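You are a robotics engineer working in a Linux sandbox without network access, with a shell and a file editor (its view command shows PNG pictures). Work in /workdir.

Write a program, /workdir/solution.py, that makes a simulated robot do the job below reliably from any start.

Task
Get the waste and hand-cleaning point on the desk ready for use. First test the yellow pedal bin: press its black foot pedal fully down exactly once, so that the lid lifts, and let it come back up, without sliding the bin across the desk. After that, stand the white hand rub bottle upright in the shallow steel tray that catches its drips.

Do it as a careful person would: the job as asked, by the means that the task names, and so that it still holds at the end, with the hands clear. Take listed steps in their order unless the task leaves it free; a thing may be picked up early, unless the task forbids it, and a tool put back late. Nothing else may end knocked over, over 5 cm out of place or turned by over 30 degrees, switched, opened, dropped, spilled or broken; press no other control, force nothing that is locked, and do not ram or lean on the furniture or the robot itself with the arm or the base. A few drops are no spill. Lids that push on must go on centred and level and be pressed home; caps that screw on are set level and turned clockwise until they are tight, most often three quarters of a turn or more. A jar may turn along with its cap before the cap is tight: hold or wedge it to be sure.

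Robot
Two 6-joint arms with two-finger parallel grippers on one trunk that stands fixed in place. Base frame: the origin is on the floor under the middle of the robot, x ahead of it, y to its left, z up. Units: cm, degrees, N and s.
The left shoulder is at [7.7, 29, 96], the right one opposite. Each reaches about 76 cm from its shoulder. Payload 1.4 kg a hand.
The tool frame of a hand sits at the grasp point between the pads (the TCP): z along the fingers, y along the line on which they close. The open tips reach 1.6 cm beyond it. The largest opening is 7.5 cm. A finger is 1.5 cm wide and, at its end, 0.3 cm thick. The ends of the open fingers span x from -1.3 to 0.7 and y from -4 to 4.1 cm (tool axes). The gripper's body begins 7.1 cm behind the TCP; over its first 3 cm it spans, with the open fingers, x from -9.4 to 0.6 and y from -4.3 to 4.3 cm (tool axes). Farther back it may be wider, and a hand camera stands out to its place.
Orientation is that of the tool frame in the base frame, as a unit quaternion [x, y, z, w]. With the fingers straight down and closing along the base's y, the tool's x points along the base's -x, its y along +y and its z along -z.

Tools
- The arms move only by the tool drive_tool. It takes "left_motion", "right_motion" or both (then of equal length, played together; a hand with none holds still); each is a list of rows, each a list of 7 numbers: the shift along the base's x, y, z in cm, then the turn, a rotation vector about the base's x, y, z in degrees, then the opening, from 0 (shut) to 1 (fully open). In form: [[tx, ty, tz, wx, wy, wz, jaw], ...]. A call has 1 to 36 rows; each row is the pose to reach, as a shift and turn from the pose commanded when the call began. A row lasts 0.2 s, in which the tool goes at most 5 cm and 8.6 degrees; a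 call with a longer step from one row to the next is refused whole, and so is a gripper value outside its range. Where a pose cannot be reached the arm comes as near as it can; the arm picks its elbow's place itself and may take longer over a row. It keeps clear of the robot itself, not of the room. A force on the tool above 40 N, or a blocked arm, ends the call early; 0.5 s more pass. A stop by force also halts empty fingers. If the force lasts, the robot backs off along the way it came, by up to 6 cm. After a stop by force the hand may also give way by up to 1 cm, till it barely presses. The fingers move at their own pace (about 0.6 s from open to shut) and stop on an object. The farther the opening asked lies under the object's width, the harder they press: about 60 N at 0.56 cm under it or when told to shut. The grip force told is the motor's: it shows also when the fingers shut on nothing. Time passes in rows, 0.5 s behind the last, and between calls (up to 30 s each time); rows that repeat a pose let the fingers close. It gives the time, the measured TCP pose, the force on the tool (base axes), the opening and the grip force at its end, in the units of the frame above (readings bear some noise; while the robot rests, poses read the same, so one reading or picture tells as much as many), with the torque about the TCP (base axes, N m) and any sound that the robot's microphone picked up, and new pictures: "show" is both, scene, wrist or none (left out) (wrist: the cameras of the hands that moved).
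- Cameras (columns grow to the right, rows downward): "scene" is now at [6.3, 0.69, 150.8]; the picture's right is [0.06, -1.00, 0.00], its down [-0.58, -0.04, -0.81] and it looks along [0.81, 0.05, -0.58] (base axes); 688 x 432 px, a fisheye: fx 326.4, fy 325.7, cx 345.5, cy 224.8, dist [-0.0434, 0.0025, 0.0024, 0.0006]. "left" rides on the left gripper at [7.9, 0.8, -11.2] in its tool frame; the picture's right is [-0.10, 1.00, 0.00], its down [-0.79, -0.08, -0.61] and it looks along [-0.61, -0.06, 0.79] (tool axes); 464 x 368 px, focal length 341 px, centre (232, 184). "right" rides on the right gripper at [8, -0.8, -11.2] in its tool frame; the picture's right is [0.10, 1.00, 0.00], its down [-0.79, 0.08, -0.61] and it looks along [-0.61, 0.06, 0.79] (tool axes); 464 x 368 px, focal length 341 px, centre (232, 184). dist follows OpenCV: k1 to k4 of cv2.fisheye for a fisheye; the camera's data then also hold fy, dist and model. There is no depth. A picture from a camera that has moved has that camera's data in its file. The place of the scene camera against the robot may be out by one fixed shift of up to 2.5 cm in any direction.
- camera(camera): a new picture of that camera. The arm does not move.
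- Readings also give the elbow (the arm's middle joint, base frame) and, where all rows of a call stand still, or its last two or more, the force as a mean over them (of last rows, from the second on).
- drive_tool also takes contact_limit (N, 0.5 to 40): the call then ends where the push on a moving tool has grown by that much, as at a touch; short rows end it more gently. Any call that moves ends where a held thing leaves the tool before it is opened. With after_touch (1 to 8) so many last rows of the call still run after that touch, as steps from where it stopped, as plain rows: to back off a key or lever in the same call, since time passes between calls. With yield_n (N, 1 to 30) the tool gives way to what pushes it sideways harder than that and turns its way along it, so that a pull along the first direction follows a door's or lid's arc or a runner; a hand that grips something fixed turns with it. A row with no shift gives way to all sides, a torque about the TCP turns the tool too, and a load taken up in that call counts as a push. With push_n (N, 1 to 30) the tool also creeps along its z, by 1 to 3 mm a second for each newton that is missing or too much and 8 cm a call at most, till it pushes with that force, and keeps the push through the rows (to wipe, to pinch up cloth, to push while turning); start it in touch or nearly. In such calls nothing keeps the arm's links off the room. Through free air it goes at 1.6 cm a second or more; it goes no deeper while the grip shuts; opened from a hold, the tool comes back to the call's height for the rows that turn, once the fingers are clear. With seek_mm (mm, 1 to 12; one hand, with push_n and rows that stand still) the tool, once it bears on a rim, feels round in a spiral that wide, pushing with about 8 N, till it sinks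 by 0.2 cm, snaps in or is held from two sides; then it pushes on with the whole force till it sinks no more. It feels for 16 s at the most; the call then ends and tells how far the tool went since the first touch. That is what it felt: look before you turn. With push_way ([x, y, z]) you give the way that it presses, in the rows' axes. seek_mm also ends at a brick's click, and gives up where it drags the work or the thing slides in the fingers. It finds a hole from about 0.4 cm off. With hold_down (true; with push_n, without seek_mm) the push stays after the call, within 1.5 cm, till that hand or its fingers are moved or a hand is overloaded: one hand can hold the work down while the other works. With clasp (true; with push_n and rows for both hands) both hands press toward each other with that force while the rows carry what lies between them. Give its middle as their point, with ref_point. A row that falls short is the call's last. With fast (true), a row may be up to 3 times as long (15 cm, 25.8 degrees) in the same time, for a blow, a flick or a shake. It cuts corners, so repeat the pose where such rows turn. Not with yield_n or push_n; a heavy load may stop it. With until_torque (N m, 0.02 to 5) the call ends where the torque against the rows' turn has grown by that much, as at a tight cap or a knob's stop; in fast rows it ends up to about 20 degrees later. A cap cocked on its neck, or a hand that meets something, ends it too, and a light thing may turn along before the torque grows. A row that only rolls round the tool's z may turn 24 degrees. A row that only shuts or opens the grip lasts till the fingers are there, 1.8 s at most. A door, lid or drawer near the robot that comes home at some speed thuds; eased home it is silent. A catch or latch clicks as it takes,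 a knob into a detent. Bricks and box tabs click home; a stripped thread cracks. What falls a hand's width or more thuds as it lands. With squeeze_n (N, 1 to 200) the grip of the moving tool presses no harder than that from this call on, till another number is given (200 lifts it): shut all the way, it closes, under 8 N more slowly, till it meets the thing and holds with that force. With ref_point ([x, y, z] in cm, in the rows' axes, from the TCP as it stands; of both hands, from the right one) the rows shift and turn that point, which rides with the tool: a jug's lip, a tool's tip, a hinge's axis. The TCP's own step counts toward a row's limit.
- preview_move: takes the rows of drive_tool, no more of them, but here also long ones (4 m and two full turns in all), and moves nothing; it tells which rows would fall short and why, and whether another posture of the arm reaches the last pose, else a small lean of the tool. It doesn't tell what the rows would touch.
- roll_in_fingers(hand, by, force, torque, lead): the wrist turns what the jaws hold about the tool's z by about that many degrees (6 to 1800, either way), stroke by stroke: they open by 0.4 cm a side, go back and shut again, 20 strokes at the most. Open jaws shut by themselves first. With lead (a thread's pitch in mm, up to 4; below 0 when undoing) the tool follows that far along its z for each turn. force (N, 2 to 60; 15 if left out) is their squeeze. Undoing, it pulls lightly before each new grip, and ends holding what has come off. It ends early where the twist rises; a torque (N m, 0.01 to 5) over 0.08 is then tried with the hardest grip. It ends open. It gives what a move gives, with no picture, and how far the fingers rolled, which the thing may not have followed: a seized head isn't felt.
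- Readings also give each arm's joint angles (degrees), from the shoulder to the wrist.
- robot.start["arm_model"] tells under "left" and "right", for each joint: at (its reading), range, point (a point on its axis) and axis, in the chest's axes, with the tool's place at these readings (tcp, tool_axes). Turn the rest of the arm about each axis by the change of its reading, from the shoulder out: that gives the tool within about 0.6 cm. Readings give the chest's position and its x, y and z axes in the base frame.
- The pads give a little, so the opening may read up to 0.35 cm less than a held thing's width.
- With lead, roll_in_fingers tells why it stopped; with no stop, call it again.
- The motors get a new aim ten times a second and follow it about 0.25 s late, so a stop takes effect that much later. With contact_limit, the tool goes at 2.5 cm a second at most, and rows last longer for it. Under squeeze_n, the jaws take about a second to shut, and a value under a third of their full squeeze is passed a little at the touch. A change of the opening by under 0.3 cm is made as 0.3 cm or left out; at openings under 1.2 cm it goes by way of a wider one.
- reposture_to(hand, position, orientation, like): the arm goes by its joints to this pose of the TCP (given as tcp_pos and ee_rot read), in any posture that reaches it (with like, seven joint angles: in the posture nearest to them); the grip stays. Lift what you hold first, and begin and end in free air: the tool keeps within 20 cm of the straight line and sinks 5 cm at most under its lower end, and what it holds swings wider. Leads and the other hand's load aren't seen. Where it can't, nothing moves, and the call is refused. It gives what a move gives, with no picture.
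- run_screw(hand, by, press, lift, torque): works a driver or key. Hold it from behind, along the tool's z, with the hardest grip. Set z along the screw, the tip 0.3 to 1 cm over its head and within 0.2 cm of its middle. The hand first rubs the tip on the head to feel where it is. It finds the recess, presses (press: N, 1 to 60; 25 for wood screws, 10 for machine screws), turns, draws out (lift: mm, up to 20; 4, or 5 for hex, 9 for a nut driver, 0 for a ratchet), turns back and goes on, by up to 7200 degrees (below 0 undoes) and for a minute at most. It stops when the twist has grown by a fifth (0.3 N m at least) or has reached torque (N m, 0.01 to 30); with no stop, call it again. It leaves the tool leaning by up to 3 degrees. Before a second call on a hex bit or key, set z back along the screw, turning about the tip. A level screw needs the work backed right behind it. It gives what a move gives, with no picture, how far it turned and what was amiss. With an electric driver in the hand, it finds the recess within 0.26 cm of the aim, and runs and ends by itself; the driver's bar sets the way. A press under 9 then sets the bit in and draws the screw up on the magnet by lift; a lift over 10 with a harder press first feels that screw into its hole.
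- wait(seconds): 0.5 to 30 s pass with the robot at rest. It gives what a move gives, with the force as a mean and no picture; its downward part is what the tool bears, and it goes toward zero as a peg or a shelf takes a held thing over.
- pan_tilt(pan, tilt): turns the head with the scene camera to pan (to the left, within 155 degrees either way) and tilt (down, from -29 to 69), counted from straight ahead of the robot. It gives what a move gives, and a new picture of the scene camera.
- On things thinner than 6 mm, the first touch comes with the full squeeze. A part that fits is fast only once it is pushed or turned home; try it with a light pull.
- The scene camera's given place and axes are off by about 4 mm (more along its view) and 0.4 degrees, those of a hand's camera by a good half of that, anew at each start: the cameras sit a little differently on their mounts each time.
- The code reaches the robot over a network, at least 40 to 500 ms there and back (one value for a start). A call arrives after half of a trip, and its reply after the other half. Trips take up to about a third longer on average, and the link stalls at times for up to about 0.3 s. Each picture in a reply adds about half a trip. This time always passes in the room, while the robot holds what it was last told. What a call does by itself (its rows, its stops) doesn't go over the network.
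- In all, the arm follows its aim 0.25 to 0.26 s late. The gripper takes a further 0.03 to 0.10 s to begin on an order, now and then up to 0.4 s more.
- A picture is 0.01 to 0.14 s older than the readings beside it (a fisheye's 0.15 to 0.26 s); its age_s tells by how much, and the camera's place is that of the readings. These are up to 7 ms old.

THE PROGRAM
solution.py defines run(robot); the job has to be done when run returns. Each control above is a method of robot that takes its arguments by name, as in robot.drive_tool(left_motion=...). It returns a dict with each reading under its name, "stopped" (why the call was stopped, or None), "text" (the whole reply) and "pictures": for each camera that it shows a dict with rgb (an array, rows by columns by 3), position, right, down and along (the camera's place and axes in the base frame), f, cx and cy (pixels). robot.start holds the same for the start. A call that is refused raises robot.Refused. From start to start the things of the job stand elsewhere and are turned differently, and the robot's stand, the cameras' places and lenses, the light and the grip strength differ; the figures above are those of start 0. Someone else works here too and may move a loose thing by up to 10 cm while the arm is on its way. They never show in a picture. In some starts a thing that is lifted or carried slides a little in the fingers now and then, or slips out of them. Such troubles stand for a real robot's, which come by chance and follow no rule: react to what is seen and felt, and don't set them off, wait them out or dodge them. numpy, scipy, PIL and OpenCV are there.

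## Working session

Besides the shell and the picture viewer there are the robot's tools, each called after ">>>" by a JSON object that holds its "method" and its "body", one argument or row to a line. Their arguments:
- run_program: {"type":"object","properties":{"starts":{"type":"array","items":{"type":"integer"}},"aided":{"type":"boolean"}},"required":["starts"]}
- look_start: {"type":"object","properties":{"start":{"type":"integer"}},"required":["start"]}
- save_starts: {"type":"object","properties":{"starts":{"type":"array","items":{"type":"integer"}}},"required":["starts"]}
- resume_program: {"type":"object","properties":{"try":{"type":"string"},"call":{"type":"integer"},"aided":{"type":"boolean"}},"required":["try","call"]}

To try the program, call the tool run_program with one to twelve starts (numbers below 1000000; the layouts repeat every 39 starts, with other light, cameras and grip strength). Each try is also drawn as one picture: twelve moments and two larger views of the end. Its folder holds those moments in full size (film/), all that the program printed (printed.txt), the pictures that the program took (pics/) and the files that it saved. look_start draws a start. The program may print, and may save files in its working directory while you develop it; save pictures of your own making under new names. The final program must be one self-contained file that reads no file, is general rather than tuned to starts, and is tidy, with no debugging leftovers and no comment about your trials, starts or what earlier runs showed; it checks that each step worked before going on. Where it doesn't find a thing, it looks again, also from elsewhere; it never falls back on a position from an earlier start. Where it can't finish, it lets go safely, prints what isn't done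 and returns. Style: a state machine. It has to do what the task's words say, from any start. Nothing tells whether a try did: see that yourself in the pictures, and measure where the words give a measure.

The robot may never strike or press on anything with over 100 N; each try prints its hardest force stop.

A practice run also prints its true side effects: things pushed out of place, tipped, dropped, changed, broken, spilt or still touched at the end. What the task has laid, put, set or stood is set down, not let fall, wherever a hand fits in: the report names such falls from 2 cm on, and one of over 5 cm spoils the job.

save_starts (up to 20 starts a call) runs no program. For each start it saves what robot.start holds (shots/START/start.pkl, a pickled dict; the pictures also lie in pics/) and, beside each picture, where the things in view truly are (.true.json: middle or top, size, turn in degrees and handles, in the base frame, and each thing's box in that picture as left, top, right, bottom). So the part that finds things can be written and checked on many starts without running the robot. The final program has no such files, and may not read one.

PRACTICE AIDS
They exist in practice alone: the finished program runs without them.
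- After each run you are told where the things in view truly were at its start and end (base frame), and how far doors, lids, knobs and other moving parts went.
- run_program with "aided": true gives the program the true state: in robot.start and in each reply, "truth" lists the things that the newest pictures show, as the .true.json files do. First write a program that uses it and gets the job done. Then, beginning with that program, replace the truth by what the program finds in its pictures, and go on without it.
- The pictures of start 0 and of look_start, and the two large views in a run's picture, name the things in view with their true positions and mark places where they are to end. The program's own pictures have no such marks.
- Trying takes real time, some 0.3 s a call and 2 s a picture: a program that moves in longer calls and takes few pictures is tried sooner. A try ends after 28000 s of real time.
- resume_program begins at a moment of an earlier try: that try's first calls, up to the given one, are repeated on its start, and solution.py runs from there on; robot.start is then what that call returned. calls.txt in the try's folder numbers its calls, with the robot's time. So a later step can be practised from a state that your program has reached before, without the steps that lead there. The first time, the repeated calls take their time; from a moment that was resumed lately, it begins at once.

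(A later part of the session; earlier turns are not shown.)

```bash
cd /workdir && ls dev dev/src && wc -l dev/src/*.py && cat dev/src/60_job.py
```

```text
dev:
S.py
S_old.py
build.py
e1.py
ed.py
h_drop.py
h_fake.py
h_log.py
h_modes.py
h_press.py
h_stop.py
kin0.py
lib.py
logs.py
lying.pkl
mk.sh
mont.py
shifts.pkl
show.py
sl.py
src
src_bak1
src_bak2
src_bak3
src_bak4
st.py
stats.py
t1.py
t10.py
t11.py
t12.py
t13.py
t14.py
t15.py
t16.py
t17.py
t18.py
t19.py
t2.py
t20.py
t21.py
t22.py
t23.py
t24.py
t25.py
t26.py
t27.py
t28.py
t29.py
t3.py
t30.py
t31.py
t32.py
t33.py
t34.py
t4.py
t5.py
t6.py
t7.py
t8.py
t9.py
tl.py
vis.py
x1.py
x2.py
x3.py
x4.py
xbase.py

dev/src:
00_head.py
10_kin.py
20_view.py
30_things.py
40_arm.py
50_plan.py
60_job.py
   73 dev/src/00_head.py
  107 dev/src/10_kin.py
  290 dev/src/20_view.py
  222 dev/src/30_things.py
  125 dev/src/40_arm.py
  169 dev/src/50_plan.py
  430 dev/src/60_job.py
 1416 total
# ---------------------------------------------------------------- the job

HEAD_TURNS = ((15, 45), (35, 55), (-10, 38), (55, 45))               # pan from the bin's bearing, and tilt
PARKINGS = ({"left": 70, "right": -50}, {"left": 90, "right": -65})  # swing from the bin's bearing
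SIDESTEPS = (0.0, 1.5, -1.5)                                         # places across the tray, tried in turn
MOST_SETBACKS, MOST_TRIPS = 12, 6
LID_SHUT, LID_LIFTED, LID_WIDE, LID_FULL = 5.0, 35.0, 60.0, 64.0
NO_PUSH, PUSH_STEP, MOST_PUSH = np.zeros(3), 2.0, 37.0
PUSH_LEAN, CENTRING = 0.17, 1.2  # level push on the pedal: per N of downward push, and per cm of drift


class State(Enum):
    CLEAR_VIEW = auto()
    SURVEY = auto()
    AIM_AT_PEDAL = auto()
    PRESS_PEDAL = auto()
    RELEASE_PEDAL = auto()
    BREAK_OFF_PRESS = auto()
    REACH_FOR_BOTTLE = auto()
    LIFT_BOTTLE = auto()
    CARRY_BOTTLE = auto()
    SET_BOTTLE_DOWN = auto()
    PUT_BOTTLE_BACK = auto()
    RAISE_FALLEN_BOTTLE = auto()
    STAND_BOTTLE_AT_HOME = auto()
    LET_GO = auto()
    WITHDRAW = auto()
    END = auto()


# The state that follows a setback; WITHDRAW where none is named.
FALLBACK = {State.CLEAR_VIEW: State.CLEAR_VIEW,
            State.SURVEY: State.CLEAR_VIEW,
            State.PRESS_PEDAL: State.BREAK_OFF_PRESS,
            State.LIFT_BOTTLE: State.PUT_BOTTLE_BACK,
            State.CARRY_BOTTLE: State.PUT_BOTTLE_BACK,
            State.SET_BOTTLE_DOWN: State.PUT_BOTTLE_BACK,
            State.STAND_BOTTLE_AT_HOME: State.PUT_BOTTLE_BACK,
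            State.PUT_BOTTLE_BACK: State.LET_GO}


def need(found, lack):
    if found is None:
        raise Setback(lack)
    return found


def standing(foot):
    return Pose(np.eye(3), np.array([*foot[:2], DESK]))


def in_tray(tray, foot):
    """Whether a bottle that stands here is inside the rim. It cannot stand half on the rim, hence the slack."""
    return np.all(np.abs(tray.inverse().of(foot))[:2] < TRAY_BED.max(axis=0)[:2] - BOTTLE_RADIUS + 1.0)


def holds_cap(arm):
    return arm.jaw == 0 and abs(arm.opening - 2 * CAP_RADIUS) < 0.7


def sight_held(arm, expected, play):
    """The pose of the bottle in the fingers; the expected one where the hand's camera cannot make it out."""
    if not holds_cap(arm):
        raise Setback("the cap is not between the fingers")
    return sight_bottle(arm.look(), expected, play) or expected


class Hold:
    """The bottle in the fingers. It is steered against the pose in which it stood, so steady errors cancel."""

    def __init__(self, arm, foot, seen):
        self.arm, self.tool, self.source = arm, arm.pose, foot
        self.foot, self.turn, self.slide, self.trips = foot, 0.0, 0.0, 0
        self.in_hand = arm.pose.inverse() @ sight_held(arm, seen, 1.0)

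    def check(self):
        """Make sure that the bottle is still held, and see how far it has slid down in the fingers."""
        gripped = self.arm.pose @ self.in_hand
        seen = sight_held(self.arm, gripped @ Pose(np.eye(3), -self.slide * UP), 2.0)
        self.slide = max(GRIP_HEIGHT - (gripped.inverse() @ seen).of(GRIP_HEIGHT * UP)[2], 0.0)
        note('slide', slide=self.slide)

    def bring(self, foot, turn=None, **options):
        """Hold the bottle upright with its foot here, turned so far from how it stood."""
        turn = self.turn if turn is None else turn
        rotation = turned("Z", turn) @ self.tool.rotation
        grip = self.tool.of(GRIP_POINT) + foot - self.source + self.slide * UP
        self.arm.go(grip - rotation @ GRIP_POINT, rotation, **options)
        self.foot, self.turn = foot, turn

    def lift(self):
        self.bring(self.foot + 0.5 * UP, push=BOTTLE_WEIGHT * UP, pace=0.7)
        self.bring(standing(self.foot).of(CARRY_HEIGHT * UP), pace=1.0)
        self.arm.settle(0.4)

    def carry(self, place, turn, layout):
        """Take the bottle over a place in one sweep, with no halt over the tray's rim."""
        goal = standing(place).of(CARRY_HEIGHT * UP)
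        for via in detour(self.foot, goal, layout):
            self.bring(via, pace=2.0)
        self.bring(goal, turn, pace=4.5)
        self.arm.settle(0.3)
        self.trips += 1

    def lower(self, level):
        """Set the foot down on this level and let it take the weight. Gives by how much it rests too high."""
        arm = self.arm
        for above in (2.0, 1.0):
            self.bring(np.array([*self.foot[:2], level + above]), pace=0.6)
            arm.correct()
        self.bring(self.foot - UP, pace=0.6)
        height = arm.tool(arm.aim)[0][2]
        self.bring(self.foot - 0.3 * UP, push=NO_PUSH, pace=0.6)
        note('touchdown', high=arm.position[2] - height, off=arm.position - arm.tool(arm.aim)[0])
        return arm.position[2] - height

    def resume(self):
        """Go on from where the arm has stopped."""
        self.foot = self.source + self.arm.pose.of(GRIP_POINT) - self.tool.of(GRIP_POINT) - self.slide * UP
        self.turn = bearing(self.arm.rotation[:, 2]) - bearing(self.tool.rotation[:, 2])


class Job:
    """The state machine. Each state is the method of its name and returns the next state."""

    def __init__(self, robot):
        self.robot, self.layout = robot, Layout()
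        self.arms = [Arm(robot, side) for side in ("left", "right")]
        self.parkings, self.parking = cycle(PARKINGS), PARKINGS[0]
        self.arm = self.hold = None  # the arm that is out at work, and its hold on the bottle
        self.tried = []              # orientations in which a hand has been sent out in vain
        self.overview = None         # the head camera's picture of the things where they were last found
        self.ahead, self.head = robot.start["head pan, tilt"][0], None
        self.camera_shift = np.zeros(3)
        self.widest_lid, self.rim_touches = 0.0, 0
        self.pedal_pressed = self.lid_shut = self.bottle_placed = False

    def run(self):
        state, setbacks = State.CLEAR_VIEW, 0
        while state is not State.END:
            note('state', state=state.name)
            try:
                state = getattr(self, state.name.lower())()
            except (Setback, self.robot.Refused) as setback:
                print(f"{state.name}: {setback}")
                state, setbacks = FALLBACK.get(state, State.WITHDRAW), setbacks + 1
            # An arm that is still out gets a few more chances to let go and withdraw.
            if setbacks > MOST_SETBACKS + (4 if self.arm else 0):
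                state = State.END
        if self.widest_lid < LID_WIDE:
            print("Not done: the pedal was not seen to go fully down.")
        elif not self.lid_shut:
            print("Not done: the lid was not seen to come back down.")
        if not self.bottle_placed:
            print("Not done: the bottle was not seen standing in the tray.")

    # ---- looking

    def look(self, turn=HEAD_TURNS[0]):
        """A picture of the head camera, with the arms masked out."""
        head = {"pan": float(np.clip(self.ahead + turn[0], -150, 150)), "tilt": turn[1]}
        reply = self.robot.camera(camera="scene") if head == self.head else self.robot.pan_tilt(**head)
        view = View(reply["pictures"]["scene"], self.camera_shift)
        self.head = head
        for arm in self.arms:
            centres, radii = arm.balls(arm.now, arm.opening)
            view.cover_balls(centres, radii + 1.5)
        return view

    def seek(self, find, *where):
        """What find makes of the first head position from which it sees its thing, or None."""
        found = (find(self.look(turn), *where) for turn in HEAD_TURNS)
        return next((thing for thing in found if thing is not None), None)

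    def gauge_lid(self):
        return self.seek(lid_angle, self.layout.bin) or 0.0

    def watch(self):
        """Make sure that the bin and the bottle are still where they were surveyed."""
        view = self.look()
        for name, pose, solids in (("bin", self.layout.bin, BIN), ("bottle", self.layout.bottle, BOTTLE)):
            if not has_stayed(self.overview, view, pose, solids):
                raise Setback(f"the {name} has moved")

    def is_over_tray(self):
        """Whether the held bottle is over its spot in the tray, which is sought anew if it has moved."""
        layout, view = self.layout, self.look()
        layout.bottle = Pose(np.eye(3), self.hold.foot)
        view.cover(map(layout.bottle.of, BOTTLE), 3)
        if not has_stayed(self.overview, view, layout.tray, [TRAY_RIM]):
            layout.tray = need(find_tray(view, layout, desk_spots(layout.tray.origin, 12)), "the tray has moved")
            self.overview = view
        return np.all(np.abs((self.spot_in_tray() - self.hold.foot) @ layout.tray.rotation)[:2] < [2.5, 0.8])

    def spot_in_tray(self):
        return self.layout.tray.of(np.array([0.0, SIDESTEPS[self.rim_touches % len(SIDESTEPS)], 0.0]))

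    def send_out(self, plans, target, tool_point):
        """Bring the arm with the best plan out, until this point of its tool stands off the target."""
        (merit, rotation, *_), arm = max(zip(plans, self.arms), key=lambda pair: pair[0][0])
        if merit == -np.inf:
            raise Setback("neither hand has a free way there")
        self.arm = arm
        self.tried.append(rotation)
        goal = arm.solve(target - rotation @ (tool_point + [0, 0, STAND_OFF]), rotation)
        arm.move(route(arm, goal, self.layout.posts()))
        self.watch()
        return arm, rotation

    def take_cap(self, plans, opening, tool_point):
        """Shut a hand's fingers on the cap, guided by its camera. Gives the bottle's pose as that camera saw it."""
        surveyed = seen = self.layout.bottle
        cap = seen.of(GRIP_HEIGHT * UP)
        arm, rotation = self.send_out(plans, cap, tool_point)
        arm.grip(opening / FULL_OPENING)
        for before, play in ((4.5, 4.0), (0.0, 2.0), *[(0.0, 1.0)] * 3):
            seen = need(sight_bottle(arm.look(), seen, play), "the hand does not see the bottle")
            last, cap, axes = cap, seen.of(GRIP_HEIGHT * UP), seen.rotation @ surveyed.rotation.T @ rotation
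            arm.go(cap - axes @ (tool_point + [0, 0, before]), axes, pace=1.5)
            arm.settle()
            if play == 1.0 and np.linalg.norm(cap - last) < 0.6:
                break
        self.watch()
        arm.grip(0.0)
        if not holds_cap(arm):
            raise Setback("the fingers have missed the cap")
        return seen

    def carry_to(self, spot):
        """Carry the bottle over a spot, turned as suits the arm there."""
        fingers = self.hold.tool.rotation[:, 2]
        (merit,), (axes,) = plan_hold(self.arm, spot + GRIP_HEIGHT * UP, [-np.degrees(np.arcsin(fingers[2]))],
                                      self.layout.fixtures(), self.overview.eye)
        if merit == -np.inf or self.hold.trips >= MOST_TRIPS:
            raise Setback("the bottle does not get there with this grasp")
        self.hold.carry(spot, bearing(axes[:, 2]) - bearing(fingers), self.layout)
        self.hold.check()

    # ---- states

    def clear_view(self):
        """Turn to the bin and park the arms out of sight, each time at another place."""
        for pan in (0, 60, -60):
            view = self.look((pan, 35))
            patch = yellow_patch(view)
            if patch is not None:
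                self.ahead = bearing(view.rays(patch.mean(axis=0)))
                break
        self.parking = next(self.parkings)
        for arm in self.arms:
            arm.move([arm.parked(arm.aim[0]), arm.parked(self.ahead + self.parking[arm.side])])
        return State.SURVEY

    def survey(self):
        """Find the things, see what has been done and choose what is next."""
        layout = self.layout
        found = need(self.seek(find_bin), "the bin is not to be seen")
        rise = (DESK - found.origin[2]) * UP
        self.camera_shift = self.camera_shift + rise
        layout.bin = found._replace(origin=found.origin + rise)
        if self.pedal_pressed:
            self.lid_shut = need(self.seek(lid_angle, layout.bin), "the lid is not to be seen") < LID_SHUT
            if not self.lid_shut:
                raise Setback("the lid has not come down")
        self.overview = self.look()
        spots = desk_spots(layout.bin.of(PEDAL_SPOT), 60)
        found = self.seek(find_bottle, layout, spots) or self.seek(find_fallen_bottle, layout)
        layout.bottle = need(found, "the bottle is not to be seen")
        note('bottle', bottle=found)
        if has_fallen(found):
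            return State.RAISE_FALLEN_BOTTLE
        layout.home = layout.home or found
        layout.tray = self.seek(find_tray, layout, spots)
        note('survey', bin=layout.bin, bottle=layout.bottle, tray=layout.tray)
        if not self.pedal_pressed:
            return State.AIM_AT_PEDAL
        need(layout.tray, "the tray is not to be seen")
        self.bottle_placed = in_tray(layout.tray, layout.bottle.origin)
        return State.END if self.bottle_placed else State.REACH_FOR_BOTTLE

    def aim_at_pedal(self):
        """Bring the shut fingertips just over the pedal, guided by the hand's camera."""
        layout = self.layout
        spot = layout.bin.of(PEDAL_SPOT)
        arm, rotation = self.send_out([plan_press(arm, layout, self.tried) for arm in self.arms], spot, FINGERTIP)
        seen = np.zeros(7)
        arm.grip(0.0)
        for before, play in ((UP - 3 * rotation[:, 2], 1.4), (1.2 * UP, 0.4), (1.2 * UP, 0.25)):
            view = arm.look()
            view.cover([displaced(layout.bottle, seen, arm.position).of(BOTTLE_ROOM)], 0)
            seen = need(sight_pedal(view, arm.position, layout.bin, seen, play), "the hand does not see the pedal")
            spot = layout.bin.of(turned("Z", seen[6]) @ PEDAL_SPOT) + seen[:3]
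            arm.go(spot + before - rotation @ FINGERTIP, twisted(seen[3:6]) @ rotation, pace=1.5)
            arm.settle()
        return State.PRESS_PEDAL

    def bear_down(self, force, position, rotation):
        """Push down from the height that the fingertips have now.

        The soft wrist draws the tips back as the pedal gives, so the push leans forward and against their drift.
        """
        arm = self.arm
        aim = np.array([*position[:2], arm.position[2]])
        push = force * (PUSH_LEAN * heading(bearing(rotation[:, 2])) - UP) + CENTRING * (aim - arm.position)
        arm.go(aim, rotation, push=push, pace=0.7)

    def press_pedal(self):
        """Push ever harder, with the lid as the gauge, until it stands wide open and rises no more."""
        arm = self.arm
        arm.heard = ""
        arm.shift(-1.7 * UP, pace=0.4)
        position, rotation = arm.tool(arm.aim)
        force = lifting_force = 5.0
        while force <= MOST_PUSH:
            height = arm.position[2]
            try:
                self.bear_down(force, position, rotation)
            except Setback:
                # The jolt at the end of the stroke can stop the arm. While the lid is up, it is still the same press.
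                if self.gauge_lid() < LID_LIFTED:
                    raise
            *drift, depth = position - arm.position
            lid = self.gauge_lid() if depth > 1.5 or "click" in arm.heard else 0.0
            rise, self.widest_lid = lid - self.widest_lid, max(lid, self.widest_lid)
            note('press', force=force, depth=depth, lid=lid)
            if rise > 2:
                lifting_force = force
            elif lid > LID_FULL or (lid > LID_WIDE and force > lifting_force):
                self.pedal_pressed, self.tried = True, []
                return State.RELEASE_PEDAL
            if np.linalg.norm(drift) > 3.0 or (depth > PEDAL_STROKE + 0.4 and lid < LID_SHUT):
                raise Setback("the fingertips are off the pedal")
            if height - arm.position[2] < 0.4:
                force += PUSH_STEP
        raise Setback("the pedal does not go fully down")

    def release_pedal(self):
        arm = self.arm
        down = arm.tool(arm.aim)
        for force in np.linspace(-arm.push[2], 0, 4)[1:]:
            self.bear_down(force, *down)
        arm.shift((PEDAL_STROKE + 1) * UP, push=NO_PUSH, pace=0.15)
        return State.WITHDRAW

    def break_off_press(self):
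        """Stop pushing. A press that has clicked or lifted the lid counts and is never repeated."""
        self.pedal_pressed = self.widest_lid > LID_LIFTED or "click" in self.arm.heard
        self.arm.relax()
        return State.WITHDRAW

    def reach_for_bottle(self):
        plans = [plan_grasp(arm, self.layout, self.tried, self.overview.eye) for arm in self.arms]
        seen = self.take_cap(plans, FULL_OPENING, GRIP_POINT)
        self.hold, self.tried = Hold(self.arm, self.layout.bottle.origin, seen), []
        return State.LIFT_BOTTLE

    def lift_bottle(self):
        self.hold.lift()
        self.hold.check()
        return State.CARRY_BOTTLE

    def carry_bottle(self):
        self.carry_to(self.spot_in_tray())
        return State.SET_BOTTLE_DOWN if self.is_over_tray() else State.CARRY_BOTTLE

    def set_bottle_down(self):
        too_high = self.hold.lower(DESK + TRAY_FLOOR)
        if not self.is_over_tray():
            return State.LIFT_BOTTLE
        # The more often the foot seems to rest on the rim, the likelier it is that the height is read wrong.
        if too_high > 1.0 + 0.15 * self.rim_touches:
            self.rim_touches += 1
            return State.LIFT_BOTTLE
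        return State.LET_GO

    def put_bottle_back(self):
        hold = self.hold
        hold.resume()
        if holds_cap(self.arm):
            hold.lift()
            hold.carry(hold.source, 0.0, self.layout)
            hold.lower(DESK)
        return State.LET_GO

    def raise_fallen_bottle(self):
        """Take the bottle by its cap and swing it upright about its foot."""
        plans = [plan_raising(arm, self.layout, self.tried) for arm in self.arms]
        seen = self.take_cap(plans, LOW_OPENING, LOW_GRIP_POINT)
        arm, (lying, *way) = self.arm, plans[self.arms.index(self.arm)][2]
        as_read = Pose(np.eye(3), seen.of(GRIP_HEIGHT * UP) - lying.of(GRIP_HEIGHT * UP))
        arm.move(push=BOTTLE_WEIGHT / 2 * UP, pace=0.7)
        # The second pass makes up for what the bottle has turned in the fingers.
        for poses in (way, way[-1:]):
            grasp = seen.inverse() @ arm.pose
            rotations, positions = map(np.array, zip(*[as_read @ pose @ grasp for pose in poses]))
            arm.follow(positions, rotations, push=BOTTLE_WEIGHT * UP, pace=1.2)
            arm.settle(0.4)
            seen = sight_held(arm, arm.pose @ grasp.inverse(), 3.0)
        self.hold, self.tried = Hold(arm, way[-1].origin, seen), []
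        return State.STAND_BOTTLE_AT_HOME

    def stand_bottle_at_home(self):
        """This grasp is not exact enough for the tray, so the bottle first goes back to where it stood."""
        self.carry_to(self.layout.home.origin)
        self.hold.lower(DESK)
        return State.LET_GO

    def let_go(self):
        arm, hold = self.arm, self.hold
        hold.resume()
        self.layout.bottle, self.hold = standing(hold.foot), None
        if holds_cap(arm):
            arm.relax()
            arm.grip(1.0)
        return State.WITHDRAW

    def withdraw(self):
        arm = self.arm
        if arm:
            if arm.opening > 1.0:
                arm.grip(1.0)
            arm.shift(-STAND_OFF * arm.rotation[:, 2], push=NO_PUSH, pace=2.0)
            way_back = route(arm, arm.aim, self.layout.posts())[::-1]
            arm.move([*way_back, arm.parked(self.ahead + self.parking[arm.side])])
            self.arm = None
        return State.SURVEY


def run(robot):
    Job(robot).run()
```

```bash
cd /workdir && cat dev/src/00_head.py dev/src/10_kin.py dev/src/40_arm.py dev/src/50_plan.py
```

```text
"""Test the pedal bin once, then stand the hand rub bottle in its drip tray.

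Lengths are in cm, angles in degrees and forces in N, all in the robot's base frame.
"""
from enum import Enum, auto
from functools import cached_property
from itertools import cycle, product
from typing import NamedTuple

import cv2
import numpy as np
from scipy import ndimage
from scipy.spatial import ConvexHull
from scipy.spatial.transform import Rotation

UP = np.array([0.0, 0.0, 1.0])


def unit(vectors):
    return vectors / (np.linalg.norm(vectors, axis=-1, keepdims=True) + 1e-12)


def turned(axes, *angles):
    """Rotation matrices for turns about the named axes, one after the other."""
    angles = np.stack(np.broadcast_arrays(*angles), axis=-1)
    matrices = Rotation.from_euler(axes, angles.reshape(-1, len(axes)), degrees=True).as_matrix()
    return matrices.reshape(*angles.shape[:-1], 3, 3)


def heading(angle):
    return np.array([np.cos(np.radians(angle)), np.sin(np.radians(angle)), 0.0])


def bearing(vector):
    return np.degrees(np.arctan2(vector[1], vector[0]))


def twisted(vectors):
    """Rotation matrices for rotation vectors."""
    return Rotation.from_rotvec(np.radians(vectors)).as_matrix()


class Pose(NamedTuple):
    rotation: np.ndarray
    origin: np.ndarray

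    def of(self, points):
        """Where points given in this frame lie in the base frame."""
        return points @ self.rotation.T + self.origin

    def __matmul__(self, other):
        return Pose(self.rotation @ other.rotation, self.of(other.origin))

    def inverse(self):
        return Pose(self.rotation.T, -self.origin @ self.rotation)


def lathe(*profile):
    """Points of a solid of revolution about z, given as (radius, height) pairs."""
    angle = np.radians(np.arange(0, 360, 5))
    return np.concatenate([np.stack([r * np.cos(angle), r * np.sin(angle), np.full_like(angle, h)], axis=1)
                           for r, h in profile])


def slab(length, width, corner, *profile):
    """Points of a plate with rounded corners, given as (inset, height) pairs."""
    angle = np.radians(np.arange(5, 360, 10))
    way = np.stack([np.cos(angle), np.sin(angle)], axis=1)
    core = np.sign(way) * [length / 2 - corner, width / 2 - corner]
    return np.concatenate([np.column_stack([core + (corner - inset) * way, np.full_like(angle, h)])
                           for inset, h in profile])


# ---------------------------------------------------------------- the arms' geometry

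# Joint order: swing, shoulder, elbow, wrist pitch, wrist yaw, wrist roll.
SHOULDER_OUT, UPPER_ARM, FOREARM, WRIST = 2.0, 26.4, np.array([24.5, 0.0, 6.0]), 7.4
TCP_IN_WRIST = np.array([4.4, 0.0, 16.63])
FINGERTIP = np.array([0.0, 0.0, 1.6])
LEVEL_TOOL = np.array([[0.0, 0.0, 1.0], [0.0, 1.0, 0.0], [-1.0, 0.0, 0.0]])
MOST_SPAN = 51.45  # from shoulder to wrist, with the elbow still a little bent
JOINT_LOW = np.array([-140.0, -70.0, 20.0, -84.0, -80.0, -112.0])
JOINT_HIGH = np.array([140.0, 112.0, 165.0, 84.0, 80.0, 112.0])
STIFFNESS = np.array([80.0, 80.0, 80.0, 11.0, 10.0, 10.0])  # N m per radian

# Balls (x, y, z, radius) in the tool frame that fill out one finger, the gripper and its camera.
FINGER_BALLS = np.array([[-0.3, 0.2, 0.9, 0.8], [-0.4, 0.4, -1.2, 1.1], [-0.9, 0.8, -3.6, 1.5], [-0.9, 1.0, -6.0, 1.6],
                         [-3.4, 1.0, -6.0, 1.6], [-6.0, 0.6, -7.2, 1.1], [-8.3, 0.6, -7.6, 1.0]])
BODY_BALLS = np.array([[x, y, -8.2, 1.2] for x in (-8.4, -5.7, -3.0, -0.4) for y in (-3.3, 0.0, 3.3)]
                      + [[x, y, -11.0, 1.8] for x in (-7.6, -4.4, -1.2) for y in (-3.8, 0.0, 3.8)]
                      + [[-4.4, 0.0, z, 3.3] for z in (-14.0, -17.0)])
CAMERA_BALLS = np.array([[8.5, 0.0, -12.0, 2.1], [5.5, 0.0, -12.3, 1.0], [2.5, 0.0, -12.6, 1.0]])
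# Corners of the convex pieces of one finger and of the gripper's body, as its own camera sees them.
FINGER_PIECES = [np.array([[x, y, z] for x in (-1.3, 0.7) for y, z in corners])
                 for corners in ([(0, 1.6), (0.3, 1.6), (0, -1.2), (0.8, -1.2)],
                                 [(0, -1.2), (0.8, -1.2), (2.9, -5.0), (2.9, -7.0), (0, -7.0)])]
BODY_PIECE = np.array(list(product((-9.4, 0.6), (-6.0, 6.0), (-9.5, -6.4))))


def tool_axes(yaw, pitch, roll=0.0):
    """Tool orientation with the fingers heading along yaw and pitch degrees below level."""
    return turned("ZYX", yaw, pitch, roll) @ LEVEL_TOOL


class Chain:
    """The kinematics of one arm. Postures are arrays of joint angles and may be stacked."""

    def __init__(self, start, side):
        self.side, self.sign = side, 1.0 if side == "left" else -1.0
        points = np.array(start["arm_model"][side]["point"]) + start["chest position"]
        self.base = np.array([points[0, 0], points[0, 1], points[1, 2]])

    def posture(self, reply):
        swing, shoulder, _, elbow, pitch, yaw, roll = reply[self.side + "_joint angles"]
        return np.array([-self.sign * swing, shoulder, elbow, pitch, self.sign * (yaw - 90), -self.sign * roll])

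    def frames(self, posture):
        """Origins and axes of the links from the turret to the tool."""
        swing, shoulder, elbow, pitch, yaw, roll = np.moveaxis(posture, -1, 0)
        axes = [turned("Z", swing), turned("ZY", swing, shoulder), turned("ZY", swing, shoulder + elbow - 90),
                turned("ZY", swing, shoulder + elbow - 90 + pitch)]
        axes.append(axes[3] @ turned("Z", yaw))
        axes.append(axes[4] @ turned("X", roll) @ LEVEL_TOOL)
        links = [SHOULDER_OUT * axes[0][..., 0], UPPER_ARM * axes[1][..., 2], axes[2] @ FOREARM,
                 WRIST * axes[3][..., 0], axes[5] @ TCP_IN_WRIST]
        return self.base + np.cumsum([0 * links[0], *links], axis=0), axes

    def tool(self, posture):
        origins, axes = self.frames(posture)
        return origins[5], axes[5]

    def solve(self, position, rotation, short=1.0):
        """The posture for a tool pose, or for one that falls so much short of it; NaN where there is none."""
        wrist = position - rotation @ TCP_IN_WRIST - self.base
        swing = np.degrees(np.arctan2(wrist[..., 1], wrist[..., 0]))
        local = turned("Z", -swing) @ rotation @ LEVEL_TOOL.T
        pitch = np.arctan2(-local[..., 2, 0], local[..., 0, 0])
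        yaw = np.arcsin(np.clip(local[..., 1, 0], -1, 1))
        roll = np.arctan2(-local[..., 1, 2], local[..., 1, 1])
        out = np.hypot(wrist[..., 0], wrist[..., 1]) - SHOULDER_OUT - WRIST * np.cos(pitch)
        up = wrist[..., 2] + WRIST * np.sin(pitch)
        fore = np.linalg.norm(FOREARM)
        span = np.where(np.hypot(out, up) < MOST_SPAN + short, np.clip(np.hypot(out, up), 2.0, MOST_SPAN), np.nan)
        bend = np.arccos((span ** 2 - UPPER_ARM ** 2 - fore ** 2) / (2 * UPPER_ARM * fore))
        shoulder = np.arctan2(out, up) - np.arctan2(fore * np.sin(bend), UPPER_ARM + fore * np.cos(bend))
        elbow = bend + np.arctan2(FOREARM[2], FOREARM[0])
        rest = np.degrees([shoulder, elbow, pitch - shoulder - elbow + np.pi / 2, yaw, roll])
        posture = np.stack([swing, *rest], axis=-1)
        return np.where(allowed(posture)[..., None], posture, np.nan)

    def torques(self, posture, push, at):
        """Joint torques (N m) with which the tool point `at` exerts the force `push`."""
        origins, axes = self.frames(posture)
        point = origins[5] + axes[5] @ at
        hinges = [axes[0][..., 2], axes[1][..., 1], axes[2][..., 1], axes[3][..., 1], axes[4][..., 2], axes[4][..., 0]]
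        return np.stack([np.sum(np.cross(point - origins[min(k, 4)], push) * hinge, axis=-1)
                         for k, hinge in enumerate(hinges)], axis=-1) / 100

    def balls(self, posture, opening):
        """Centres and radii of balls that fill out the arm; those of the two fingers come first."""
        origins, axes = self.frames(posture)
        finger = FINGER_BALLS + [0, opening / 2, 0, 0]
        hand = np.concatenate([finger, finger * [1, -1, 1, 1], BODY_BALLS,
                               CAMERA_BALLS + [0, 0.8 * self.sign, 0, 0]])
        links = [(5, hand),
                 (3, np.array([[0, -1.5, 0, 3.8], [0, 1.5, 0, 3.8], [3.5, 0, 3.5, 3.2], [7.4, 0, 5.8, 3.7]])),
                 (2, np.array([[x, 0, 6.0, 3.4] for x in range(6, 23, 4)] + [[2, 0, 4, 4.6], [0, 0, 0, 5.2]])),
                 (1, np.array([[0, 0, z, 3.6] for z in range(0, 22, 4)]))]
        centres = [origins[k][..., None, :] + balls[:, :3] @ np.swapaxes(axes[k], -1, -2) for k, balls in links]
        return np.concatenate(centres, axis=-2), np.concatenate([balls[:, 3] for _, balls in links])

    def parked(self, swing):
        """The arm folded over its shoulder, clear of everything on the desk."""
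        return self.solve(self.base + 26 * heading(swing) + 5 * UP, tool_axes(swing, 78))


def allowed(posture):
    return np.all((posture > JOINT_LOW) & (posture < JOINT_HIGH), axis=-1)


# ---------------------------------------------------------------- driving an arm

FRICTION_LAG = np.array([0.2, 0.5, 0.4, 0.45, 0.3, 0.3])  # degrees by which a moving joint trails
MOST_ROWS, ROW_TURN = 36, 7.5


class Setback(Exception):
    """A step did not work."""


def between(postures, step):
    """A path through postures on which no joint turns by more than step at a time."""
    path = [postures[0][None]]
    for here, there in zip(postures, postures[1:]):
        path.append(np.linspace(here, there, int(np.abs(there - here).max() / step) + 2)[1:])
    return np.concatenate(path)


class Arm(Chain):
    """Drives one arm. Its joints are soft, so each command leads the aim by what they will give."""

    def __init__(self, robot, side):
        super().__init__(robot.start, side)
        self.robot, self.jaw, self.heard = robot, 1.0, ""
        self.read(robot.start)
        self.start_over()

    def read(self, reply):
        self.now = self.posture(reply)
        self.position = np.array(reply[self.side + "_tcp_pos"])
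        self.rotation = Rotation.from_quat(reply[self.side + "_ee_rot"]).as_matrix()
        self.opening = reply[self.side + "_gripper_width"]
        self.heard += str(reply.get("heard", ""))

    @property
    def pose(self):
        return Pose(self.rotation, self.position)

    def start_over(self):
        """Take the measured posture as the commanded one, as the robot does after a stop."""
        self.aim = self.command = self.now
        self.push, self.lead, self.trim = np.zeros(3), np.zeros(6), np.zeros(6)

    def give(self, posture, push):
        return np.degrees(self.torques(posture, push, FINGERTIP) / STIFFNESS)

    def move(self, postures=(), pace=4.0, push=None, rest=1, **options):
        """Go through the postures at pace cm a row, while the tool's push changes evenly to push."""
        aims = between([self.aim, self.aim, *postures], 1.0)
        pushes = np.linspace(self.push, self.push if push is None else push, len(aims))
        leads = [self.lead]
        for step in np.diff(aims, axis=0):
            leads.append(np.clip(leads[-1] + 5 * step, -FRICTION_LAG, FRICTION_LAG))
        commands = aims + self.give(aims, pushes) + leads + self.trim
        self.aim, self.push, self.lead = aims[-1], pushes[-1], leads[-1]
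        self.send(between([self.command, *commands[1:]], 0.5), pace, rest, options)

    def send(self, commands, pace, rest, options):
        positions, rotations = self.tool(commands)
        turns = Rotation.from_matrix(rotations[1:] @ np.swapaxes(rotations[:-1], 1, 2)).magnitude()
        steps = np.maximum(np.linalg.norm(np.diff(positions, axis=0), axis=1) / pace, np.degrees(turns) / ROW_TURN)
        clock = np.append(0.0, np.cumsum(steps + 1e-6))
        ticks = np.append(np.linspace(0, clock[-1], int(clock[-1]) + 2)[1:], [clock[-1]] * rest)
        commands = np.stack([np.interp(ticks, clock, joint) for joint in commands.T], axis=1)
        for batch in np.array_split(commands, -(-len(commands) // MOST_ROWS)):
            (origin, axes), (positions, rotations) = self.tool(self.command), self.tool(batch)
            twists = Rotation.from_matrix(rotations @ axes.T).as_rotvec(degrees=True)
            rows = np.column_stack([positions - origin, twists, np.full(len(batch), self.jaw)])
            reply = self.robot.drive_tool(**{self.side + "_motion": rows.tolist()}, **options)
            self.command = batch[-1]
            self.read(reply)
            trouble = reply["stopped"] or next((key for key in reply if "out of reach" in key), None)
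            if trouble:
                self.start_over()
                raise Setback(f"the {self.side} arm stopped: {trouble}")

    def follow(self, positions, rotations, **options):
        """Move the tool through these poses, or not at all where one of them is out of reach."""
        postures = self.solve(positions, rotations)
        if np.isnan(postures).any():
            raise Setback(f"the {self.side} arm does not reach far enough")
        self.move(postures, **options)

    def go(self, position, rotation=None, **options):
        """Move the tool along a straight line."""
        start, axes = self.tool(self.aim)
        twist = Rotation.from_matrix((axes if rotation is None else rotation) @ axes.T).as_rotvec(degrees=True)
        shares = np.linspace(0, 1, 12)[1:, None]
        self.follow(start + shares * (position - start), twisted(shares * twist) @ axes, **options)

    def shift(self, by, **options):
        self.go(self.tool(self.aim)[0] + by, **options)

    def correct(self):
        """Trim the next commands by what the arm is off its aim."""
        miss = self.aim - self.now
        miss *= np.abs(miss) > 0.1
        self.trim = self.trim + 0.8 * miss
        self.lead = np.clip(self.lead + 2 * miss, -FRICTION_LAG, FRICTION_LAG)

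    def settle(self, within=0.2):
        for _ in range(3):
            if np.linalg.norm(self.tool(self.aim)[0] - self.position) > within:
                self.correct()
                self.move(pace=1.0)

    def relax(self):
        """Command the posture that the arm has, so that it does not spring off when it lets go."""
        self.send(np.array([self.command, self.now]), 0.5, 1, {})
        self.aim = self.command
        self.push, self.lead, self.trim = np.zeros(3), np.zeros(6), np.zeros(6)

    def grip(self, jaw, **options):
        if jaw != self.jaw:
            self.jaw = jaw
            self.move(rest=6, **options)

    def look(self):
        """A picture of the hand's camera, with the gripper masked out."""
        view = View(self.robot.camera(camera=self.side)["pictures"][self.side])
        fingers = [(piece + [0, self.opening / 2, 0]) * [1, side, 1] for piece in FINGER_PIECES for side in (1, -1)]
        view.cover(map(self.pose.of, [BODY_PIECE, *fingers]), 9)
        return view


# ---------------------------------------------------------------- choosing hands and ways

STAND_OFF = 8.0      # how far before its goal the hand takes its first close look
PEDAL_STROKE = 2.8
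CARRY_HEIGHT = 3.9   # of the bottle's foot over the desk
# The fingers' opening, and where the bottle's axis is to cross the pads, in the tool frame.
FULL_OPENING, GRIP_POINT = 7.5, np.array([-0.3, 0.0, -0.5])
# The same for a fallen bottle, where the fingertips have to keep off the desk.
LOW_OPENING, LOW_GRIP_POINT = 5.4, np.array([-0.3, 0.0, 0.0])


class Layout:
    """Where the things were last seen."""

    def __init__(self):
        self.bin = self.bottle = self.tray = None
        self.home = None  # where the bottle stood at first

    def bin_posts(self):
        """Upright cylinders (middle of the top, radius) that fill out the bin."""
        pedal = [[*self.bin.of(PEDAL_SPOT + [0, side, 0]), 2.8] for side in (-2.4, 0, 2.4)]
        return np.array([[*self.bin.of(BIN_HEIGHT * UP), BIN_RADIUS + 0.2], *pedal])

    def fixtures(self):
        posts = [[0, 0, DESK, 999], *self.bin_posts()]
        if self.tray:
            posts += [[*self.tray.of(np.array([along, 0, TRAY_HEIGHT])), 7.5] for along in (-5, 0, 5)]
        return np.array(posts)

    def bottle_posts(self):
        if has_fallen(self.bottle):
            return np.array([[*self.bottle.of(along * UP) + BOTTLE_RADIUS * UP, 4.0] for along in (3, 9, 15)])
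        return np.array([[*self.bottle.of(14.5 * UP), BOTTLE_RADIUS], [*self.bottle.of(BOTTLE_HEIGHT * UP), 2.0]])

    def posts(self):
        return np.concatenate([self.fixtures(), self.bottle_posts()])


def gap(centres, radii, posts):
    """The least distance between these balls and these upright cylinders."""
    side = np.linalg.norm(centres[..., None, :2] - posts[:, :2], axis=-1) - posts[:, 3]
    top = centres[..., None, 2] - posts[:, 2]
    distance = np.hypot(np.maximum(side, 0), np.maximum(top, 0)) + np.minimum(np.maximum(side, top), 0)
    return (distance - radii[:, None]).min(axis=(-1, -2), initial=99)


def options(*ranges):
    return np.array(list(product(*ranges)), float).T


def reaches(arm, position, rotations):
    """The postures for a position, and merits for the reach that is left beyond it."""
    outward = heading(bearing(position.reshape(-1, 3)[0] - arm.base))
    beyond = [arm.solve(position + farther * outward, rotations, 0.0) for farther in (-1, -0.5, 0, 0.5, 1, 2, 3)]
    return arm.solve(position, rotations, 2.0), 2.0 * np.isfinite(beyond)[..., 0].sum(axis=0)


def best(merits):
    merits = np.where(np.isnan(merits), -np.inf, merits)
    return merits.max(), merits.argmax()


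def staleness(rotations, tried):
    """A cost for orientations like those that have been tried in vain."""
    alike = 1 + 2 * np.cos(np.radians(18))
    return sum(2.0 * (np.sum(rotations * rotation, axis=(-1, -2)) > alike) for rotation in tried)


def plan_press(arm, layout, tried):
    """The merit and the tool's orientation of this arm's best way to press the pedal."""
    spot = layout.bin.of(PEDAL_SPOT)
    swerve, pitch, roll = options(range(-70, 71, 10), range(16, 69, 4), range(-90, 91, 15))
    rotations = tool_axes(bearing(spot - arm.base) + swerve, pitch, roll)
    touch = spot - rotations @ FINGERTIP
    down, spare = reaches(arm, touch - PEDAL_STROKE * UP, rotations)
    centres, radii = arm.balls(np.stack([arm.solve(touch - STAND_OFF * rotations[..., 2], rotations),
                                         arm.solve(touch, rotations), down]), 0.0)
    hand = np.linalg.norm(centres[1] - spot, axis=-1) > 6.5
    room = gap(np.where(hand[..., None], centres, 999), radii, layout.fixtures()).min(axis=0)
    to_bottle = gap(centres, radii, layout.bottle_posts()).min(axis=0)
    camera = touch + rotations @ CAMERA_BALLS[0, :3]
    sight = gap(np.linspace(camera, spot, 6, axis=1)[:, :4], np.zeros(4), layout.bottle_posts())
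    strain = np.linalg.norm(arm.give(down, -20 * UP)[:, 3:], axis=1)
    merits = (3 * np.minimum(room, 2.0) + 2 * np.minimum(to_bottle, 3.5) + 0.5 * np.minimum(sight, 6.0)
              + 0.5 * np.minimum(camera[:, 2] - spot[2], 4.0) + spare
              - 0.15 * strain - 0.02 * np.abs(swerve) - 0.03 * np.abs(roll) - staleness(rotations, tried))
    merit, k = best(np.where(np.minimum(room, to_bottle) > 0.3, merits, np.nan))
    note('press plan ' + arm.side, merit=merit, way=(swerve[k], pitch[k], roll[k]), room=room[k], bottle=to_bottle[k], elbow=down[k, 2], sight=sight[k], cam=camera[k, 2] - spot[2])
    return merit, rotations[k]


def plan_hold(arm, cap, pitches, posts, eye):
    """For each pitch, the merit and the tool's orientation of the best way to hold the cap there."""
    swerve, pitch = np.meshgrid(np.arange(-60.0, 61.0, 10.0), pitches)
    rotations = tool_axes(bearing(cap - arm.base) + swerve, pitch)
    position = cap - rotations @ GRIP_POINT
    hold, spare = reaches(arm, position, rotations)
    before = arm.solve(position - STAND_OFF * rotations[..., 2], rotations)
    centres, radii = arm.balls(np.stack([before, hold]), FULL_OPENING)
    room = gap(centres, radii, posts).min(axis=0)
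    sight = unit(cap - GRIP_HEIGHT * UP - eye)
    to_sight = (np.linalg.norm(np.cross(centres[1] - eye, sight), axis=-1) - radii).min(axis=-1)
    merits = (3 * np.minimum(room, 3.0) + 0.3 * np.minimum(to_sight, 6.0) + spare
              - 0.03 * np.abs(swerve) - 0.03 * np.abs(pitch - 32) - 0.1 * np.maximum(pitch - 36, 0))
    merits = np.where(room > 0.3, merits, -np.inf)
    return merits.max(axis=1), rotations[np.arange(len(pitches)), merits.argmax(axis=1)]


def plan_grasp(arm, layout, tried, eye):
    """The merit and the tool's orientation of this arm's best grasp for bringing the bottle to the tray."""
    pitches = np.arange(-8.0, 57.0, 4.0)
    (taking, rotations), (setting, _) = (plan_hold(arm, pose.of(GRIP_HEIGHT * UP), pitches, layout.fixtures(), eye)
                                         for pose in (layout.bottle, layout.tray))
    merit, k = best(taking + setting - staleness(rotations, tried))
    note('grasp plan ' + arm.side, merit=merit, pitch=pitches[k], yaw=bearing(rotations[k][:, 2]))
    return merit, rotations[k]


def plan_raising(arm, layout, tried):
    """The merit and the tool's orientation of this arm's best grasp on the fallen bottle, and the bottle's way up."""
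    lying, shares = layout.bottle, np.linspace(0, 1, 7)[:, None]
    around, pitch, swerve, along = options(range(-60, 61, 10), range(-8, 65, 8), range(-60, 61, 20), (0, 5, 10))
    upright = turned("Z", bearing(lying.origin - arm.base) + swerve - around)
    twist = Rotation.from_matrix(upright @ lying.rotation.T).as_rotvec(degrees=True)
    axes = np.array([twisted(share * twist) for share in shares]) @ lying.rotation
    feet = lying.of((shares * along)[..., None] * UP)
    feet[..., 2] = DESK + CARRY_HEIGHT * shares ** 3 + BOTTLE_RADIUS * np.linalg.norm(axes[..., :2, 2], axis=-1)
    rotations = axes @ tool_axes(around, pitch)
    positions = feet + GRIP_HEIGHT * axes[..., 2] - rotations @ LOW_GRIP_POINT
    postures = np.stack([arm.solve(positions[0] - STAND_OFF * rotations[0, ..., 2], rotations[0]),
                         *arm.solve(positions, rotations, -0.5)])
    to_limits = np.minimum(postures - JOINT_LOW, JOINT_HIGH - postures).min(axis=(0, 2))
    able = np.isfinite(to_limits) & np.all(np.diff(axes[..., 2, 2], axis=0) > 0, axis=0)
    centres, radii = arm.balls(postures[:, able], LOW_OPENING)
    hand = np.linalg.norm(centres[1] - lying.of(GRIP_HEIGHT * UP), axis=-1) > 5.0
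    room = np.full(len(able), np.nan)
    room[able] = gap(np.where(hand[..., None], centres, 999), radii, layout.fixtures()).min(axis=0)
    room = np.minimum(room, gap(feet[-1, :, None], np.array([BOTTLE_RADIUS]), layout.bin_posts()))
    merits = (3 * np.minimum(room, 2.5) + 0.3 * np.minimum(to_limits, 12) - 0.06 * np.abs(around) - 0.1 * along
              - 0.02 * np.abs(pitch - 20) - 0.02 * np.linalg.norm(twist, axis=1) - staleness(rotations[0], tried))
    merit, k = best(np.where(room > 0.3, merits, np.nan))
    note('raise plan ' + arm.side, merit=merit, way=(around[k], pitch[k], swerve[k], along[k]), room=room[k], able=able.sum(), twist=np.linalg.norm(twist[k]))
    return merit, rotations[0, k], [Pose(*both) for both in zip(axes[:, k], feet[:, k])]


def detour(start, goal, layout):
    """The places, if any, that the bottle's foot has to pass to keep off the bin and its pedal."""
    ways = [[]] + [[(3 * start + goal) / 4 - out * layout.bin.rotation[:, 0]] for out in (3, 6, 9, 12)]

    def merit(way):
        path = between([start, *way, goal], 1.0)[2:]
        return min(gap(path, np.full(len(path), BOTTLE_RADIUS), layout.bin_posts()), 1.0)
    return max(ways, key=merit)


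def route(arm, goal, posts):
    """Postures that lead from the parked arm to the goal with the most room to spare."""
    position, rotation = arm.tool(goal)
    up, back = options((0, 6, 12, 20), (0, 6, 12, 20))
    vias = arm.solve(position + up[:, None] * UP - back[:, None] * heading(goal[0]), rotation)
    ways = [[arm.parked(via[0]), via, goal] for via in [goal, *vias] if not np.isnan(via).any()]

    def merit(way):
        path = between(way, 3.0)
        room = gap(*arm.balls(path, arm.opening), posts)
        return -np.sum(np.maximum(7 - room, 0) ** 3) - len(path)
    return max(ways, key=merit)
```

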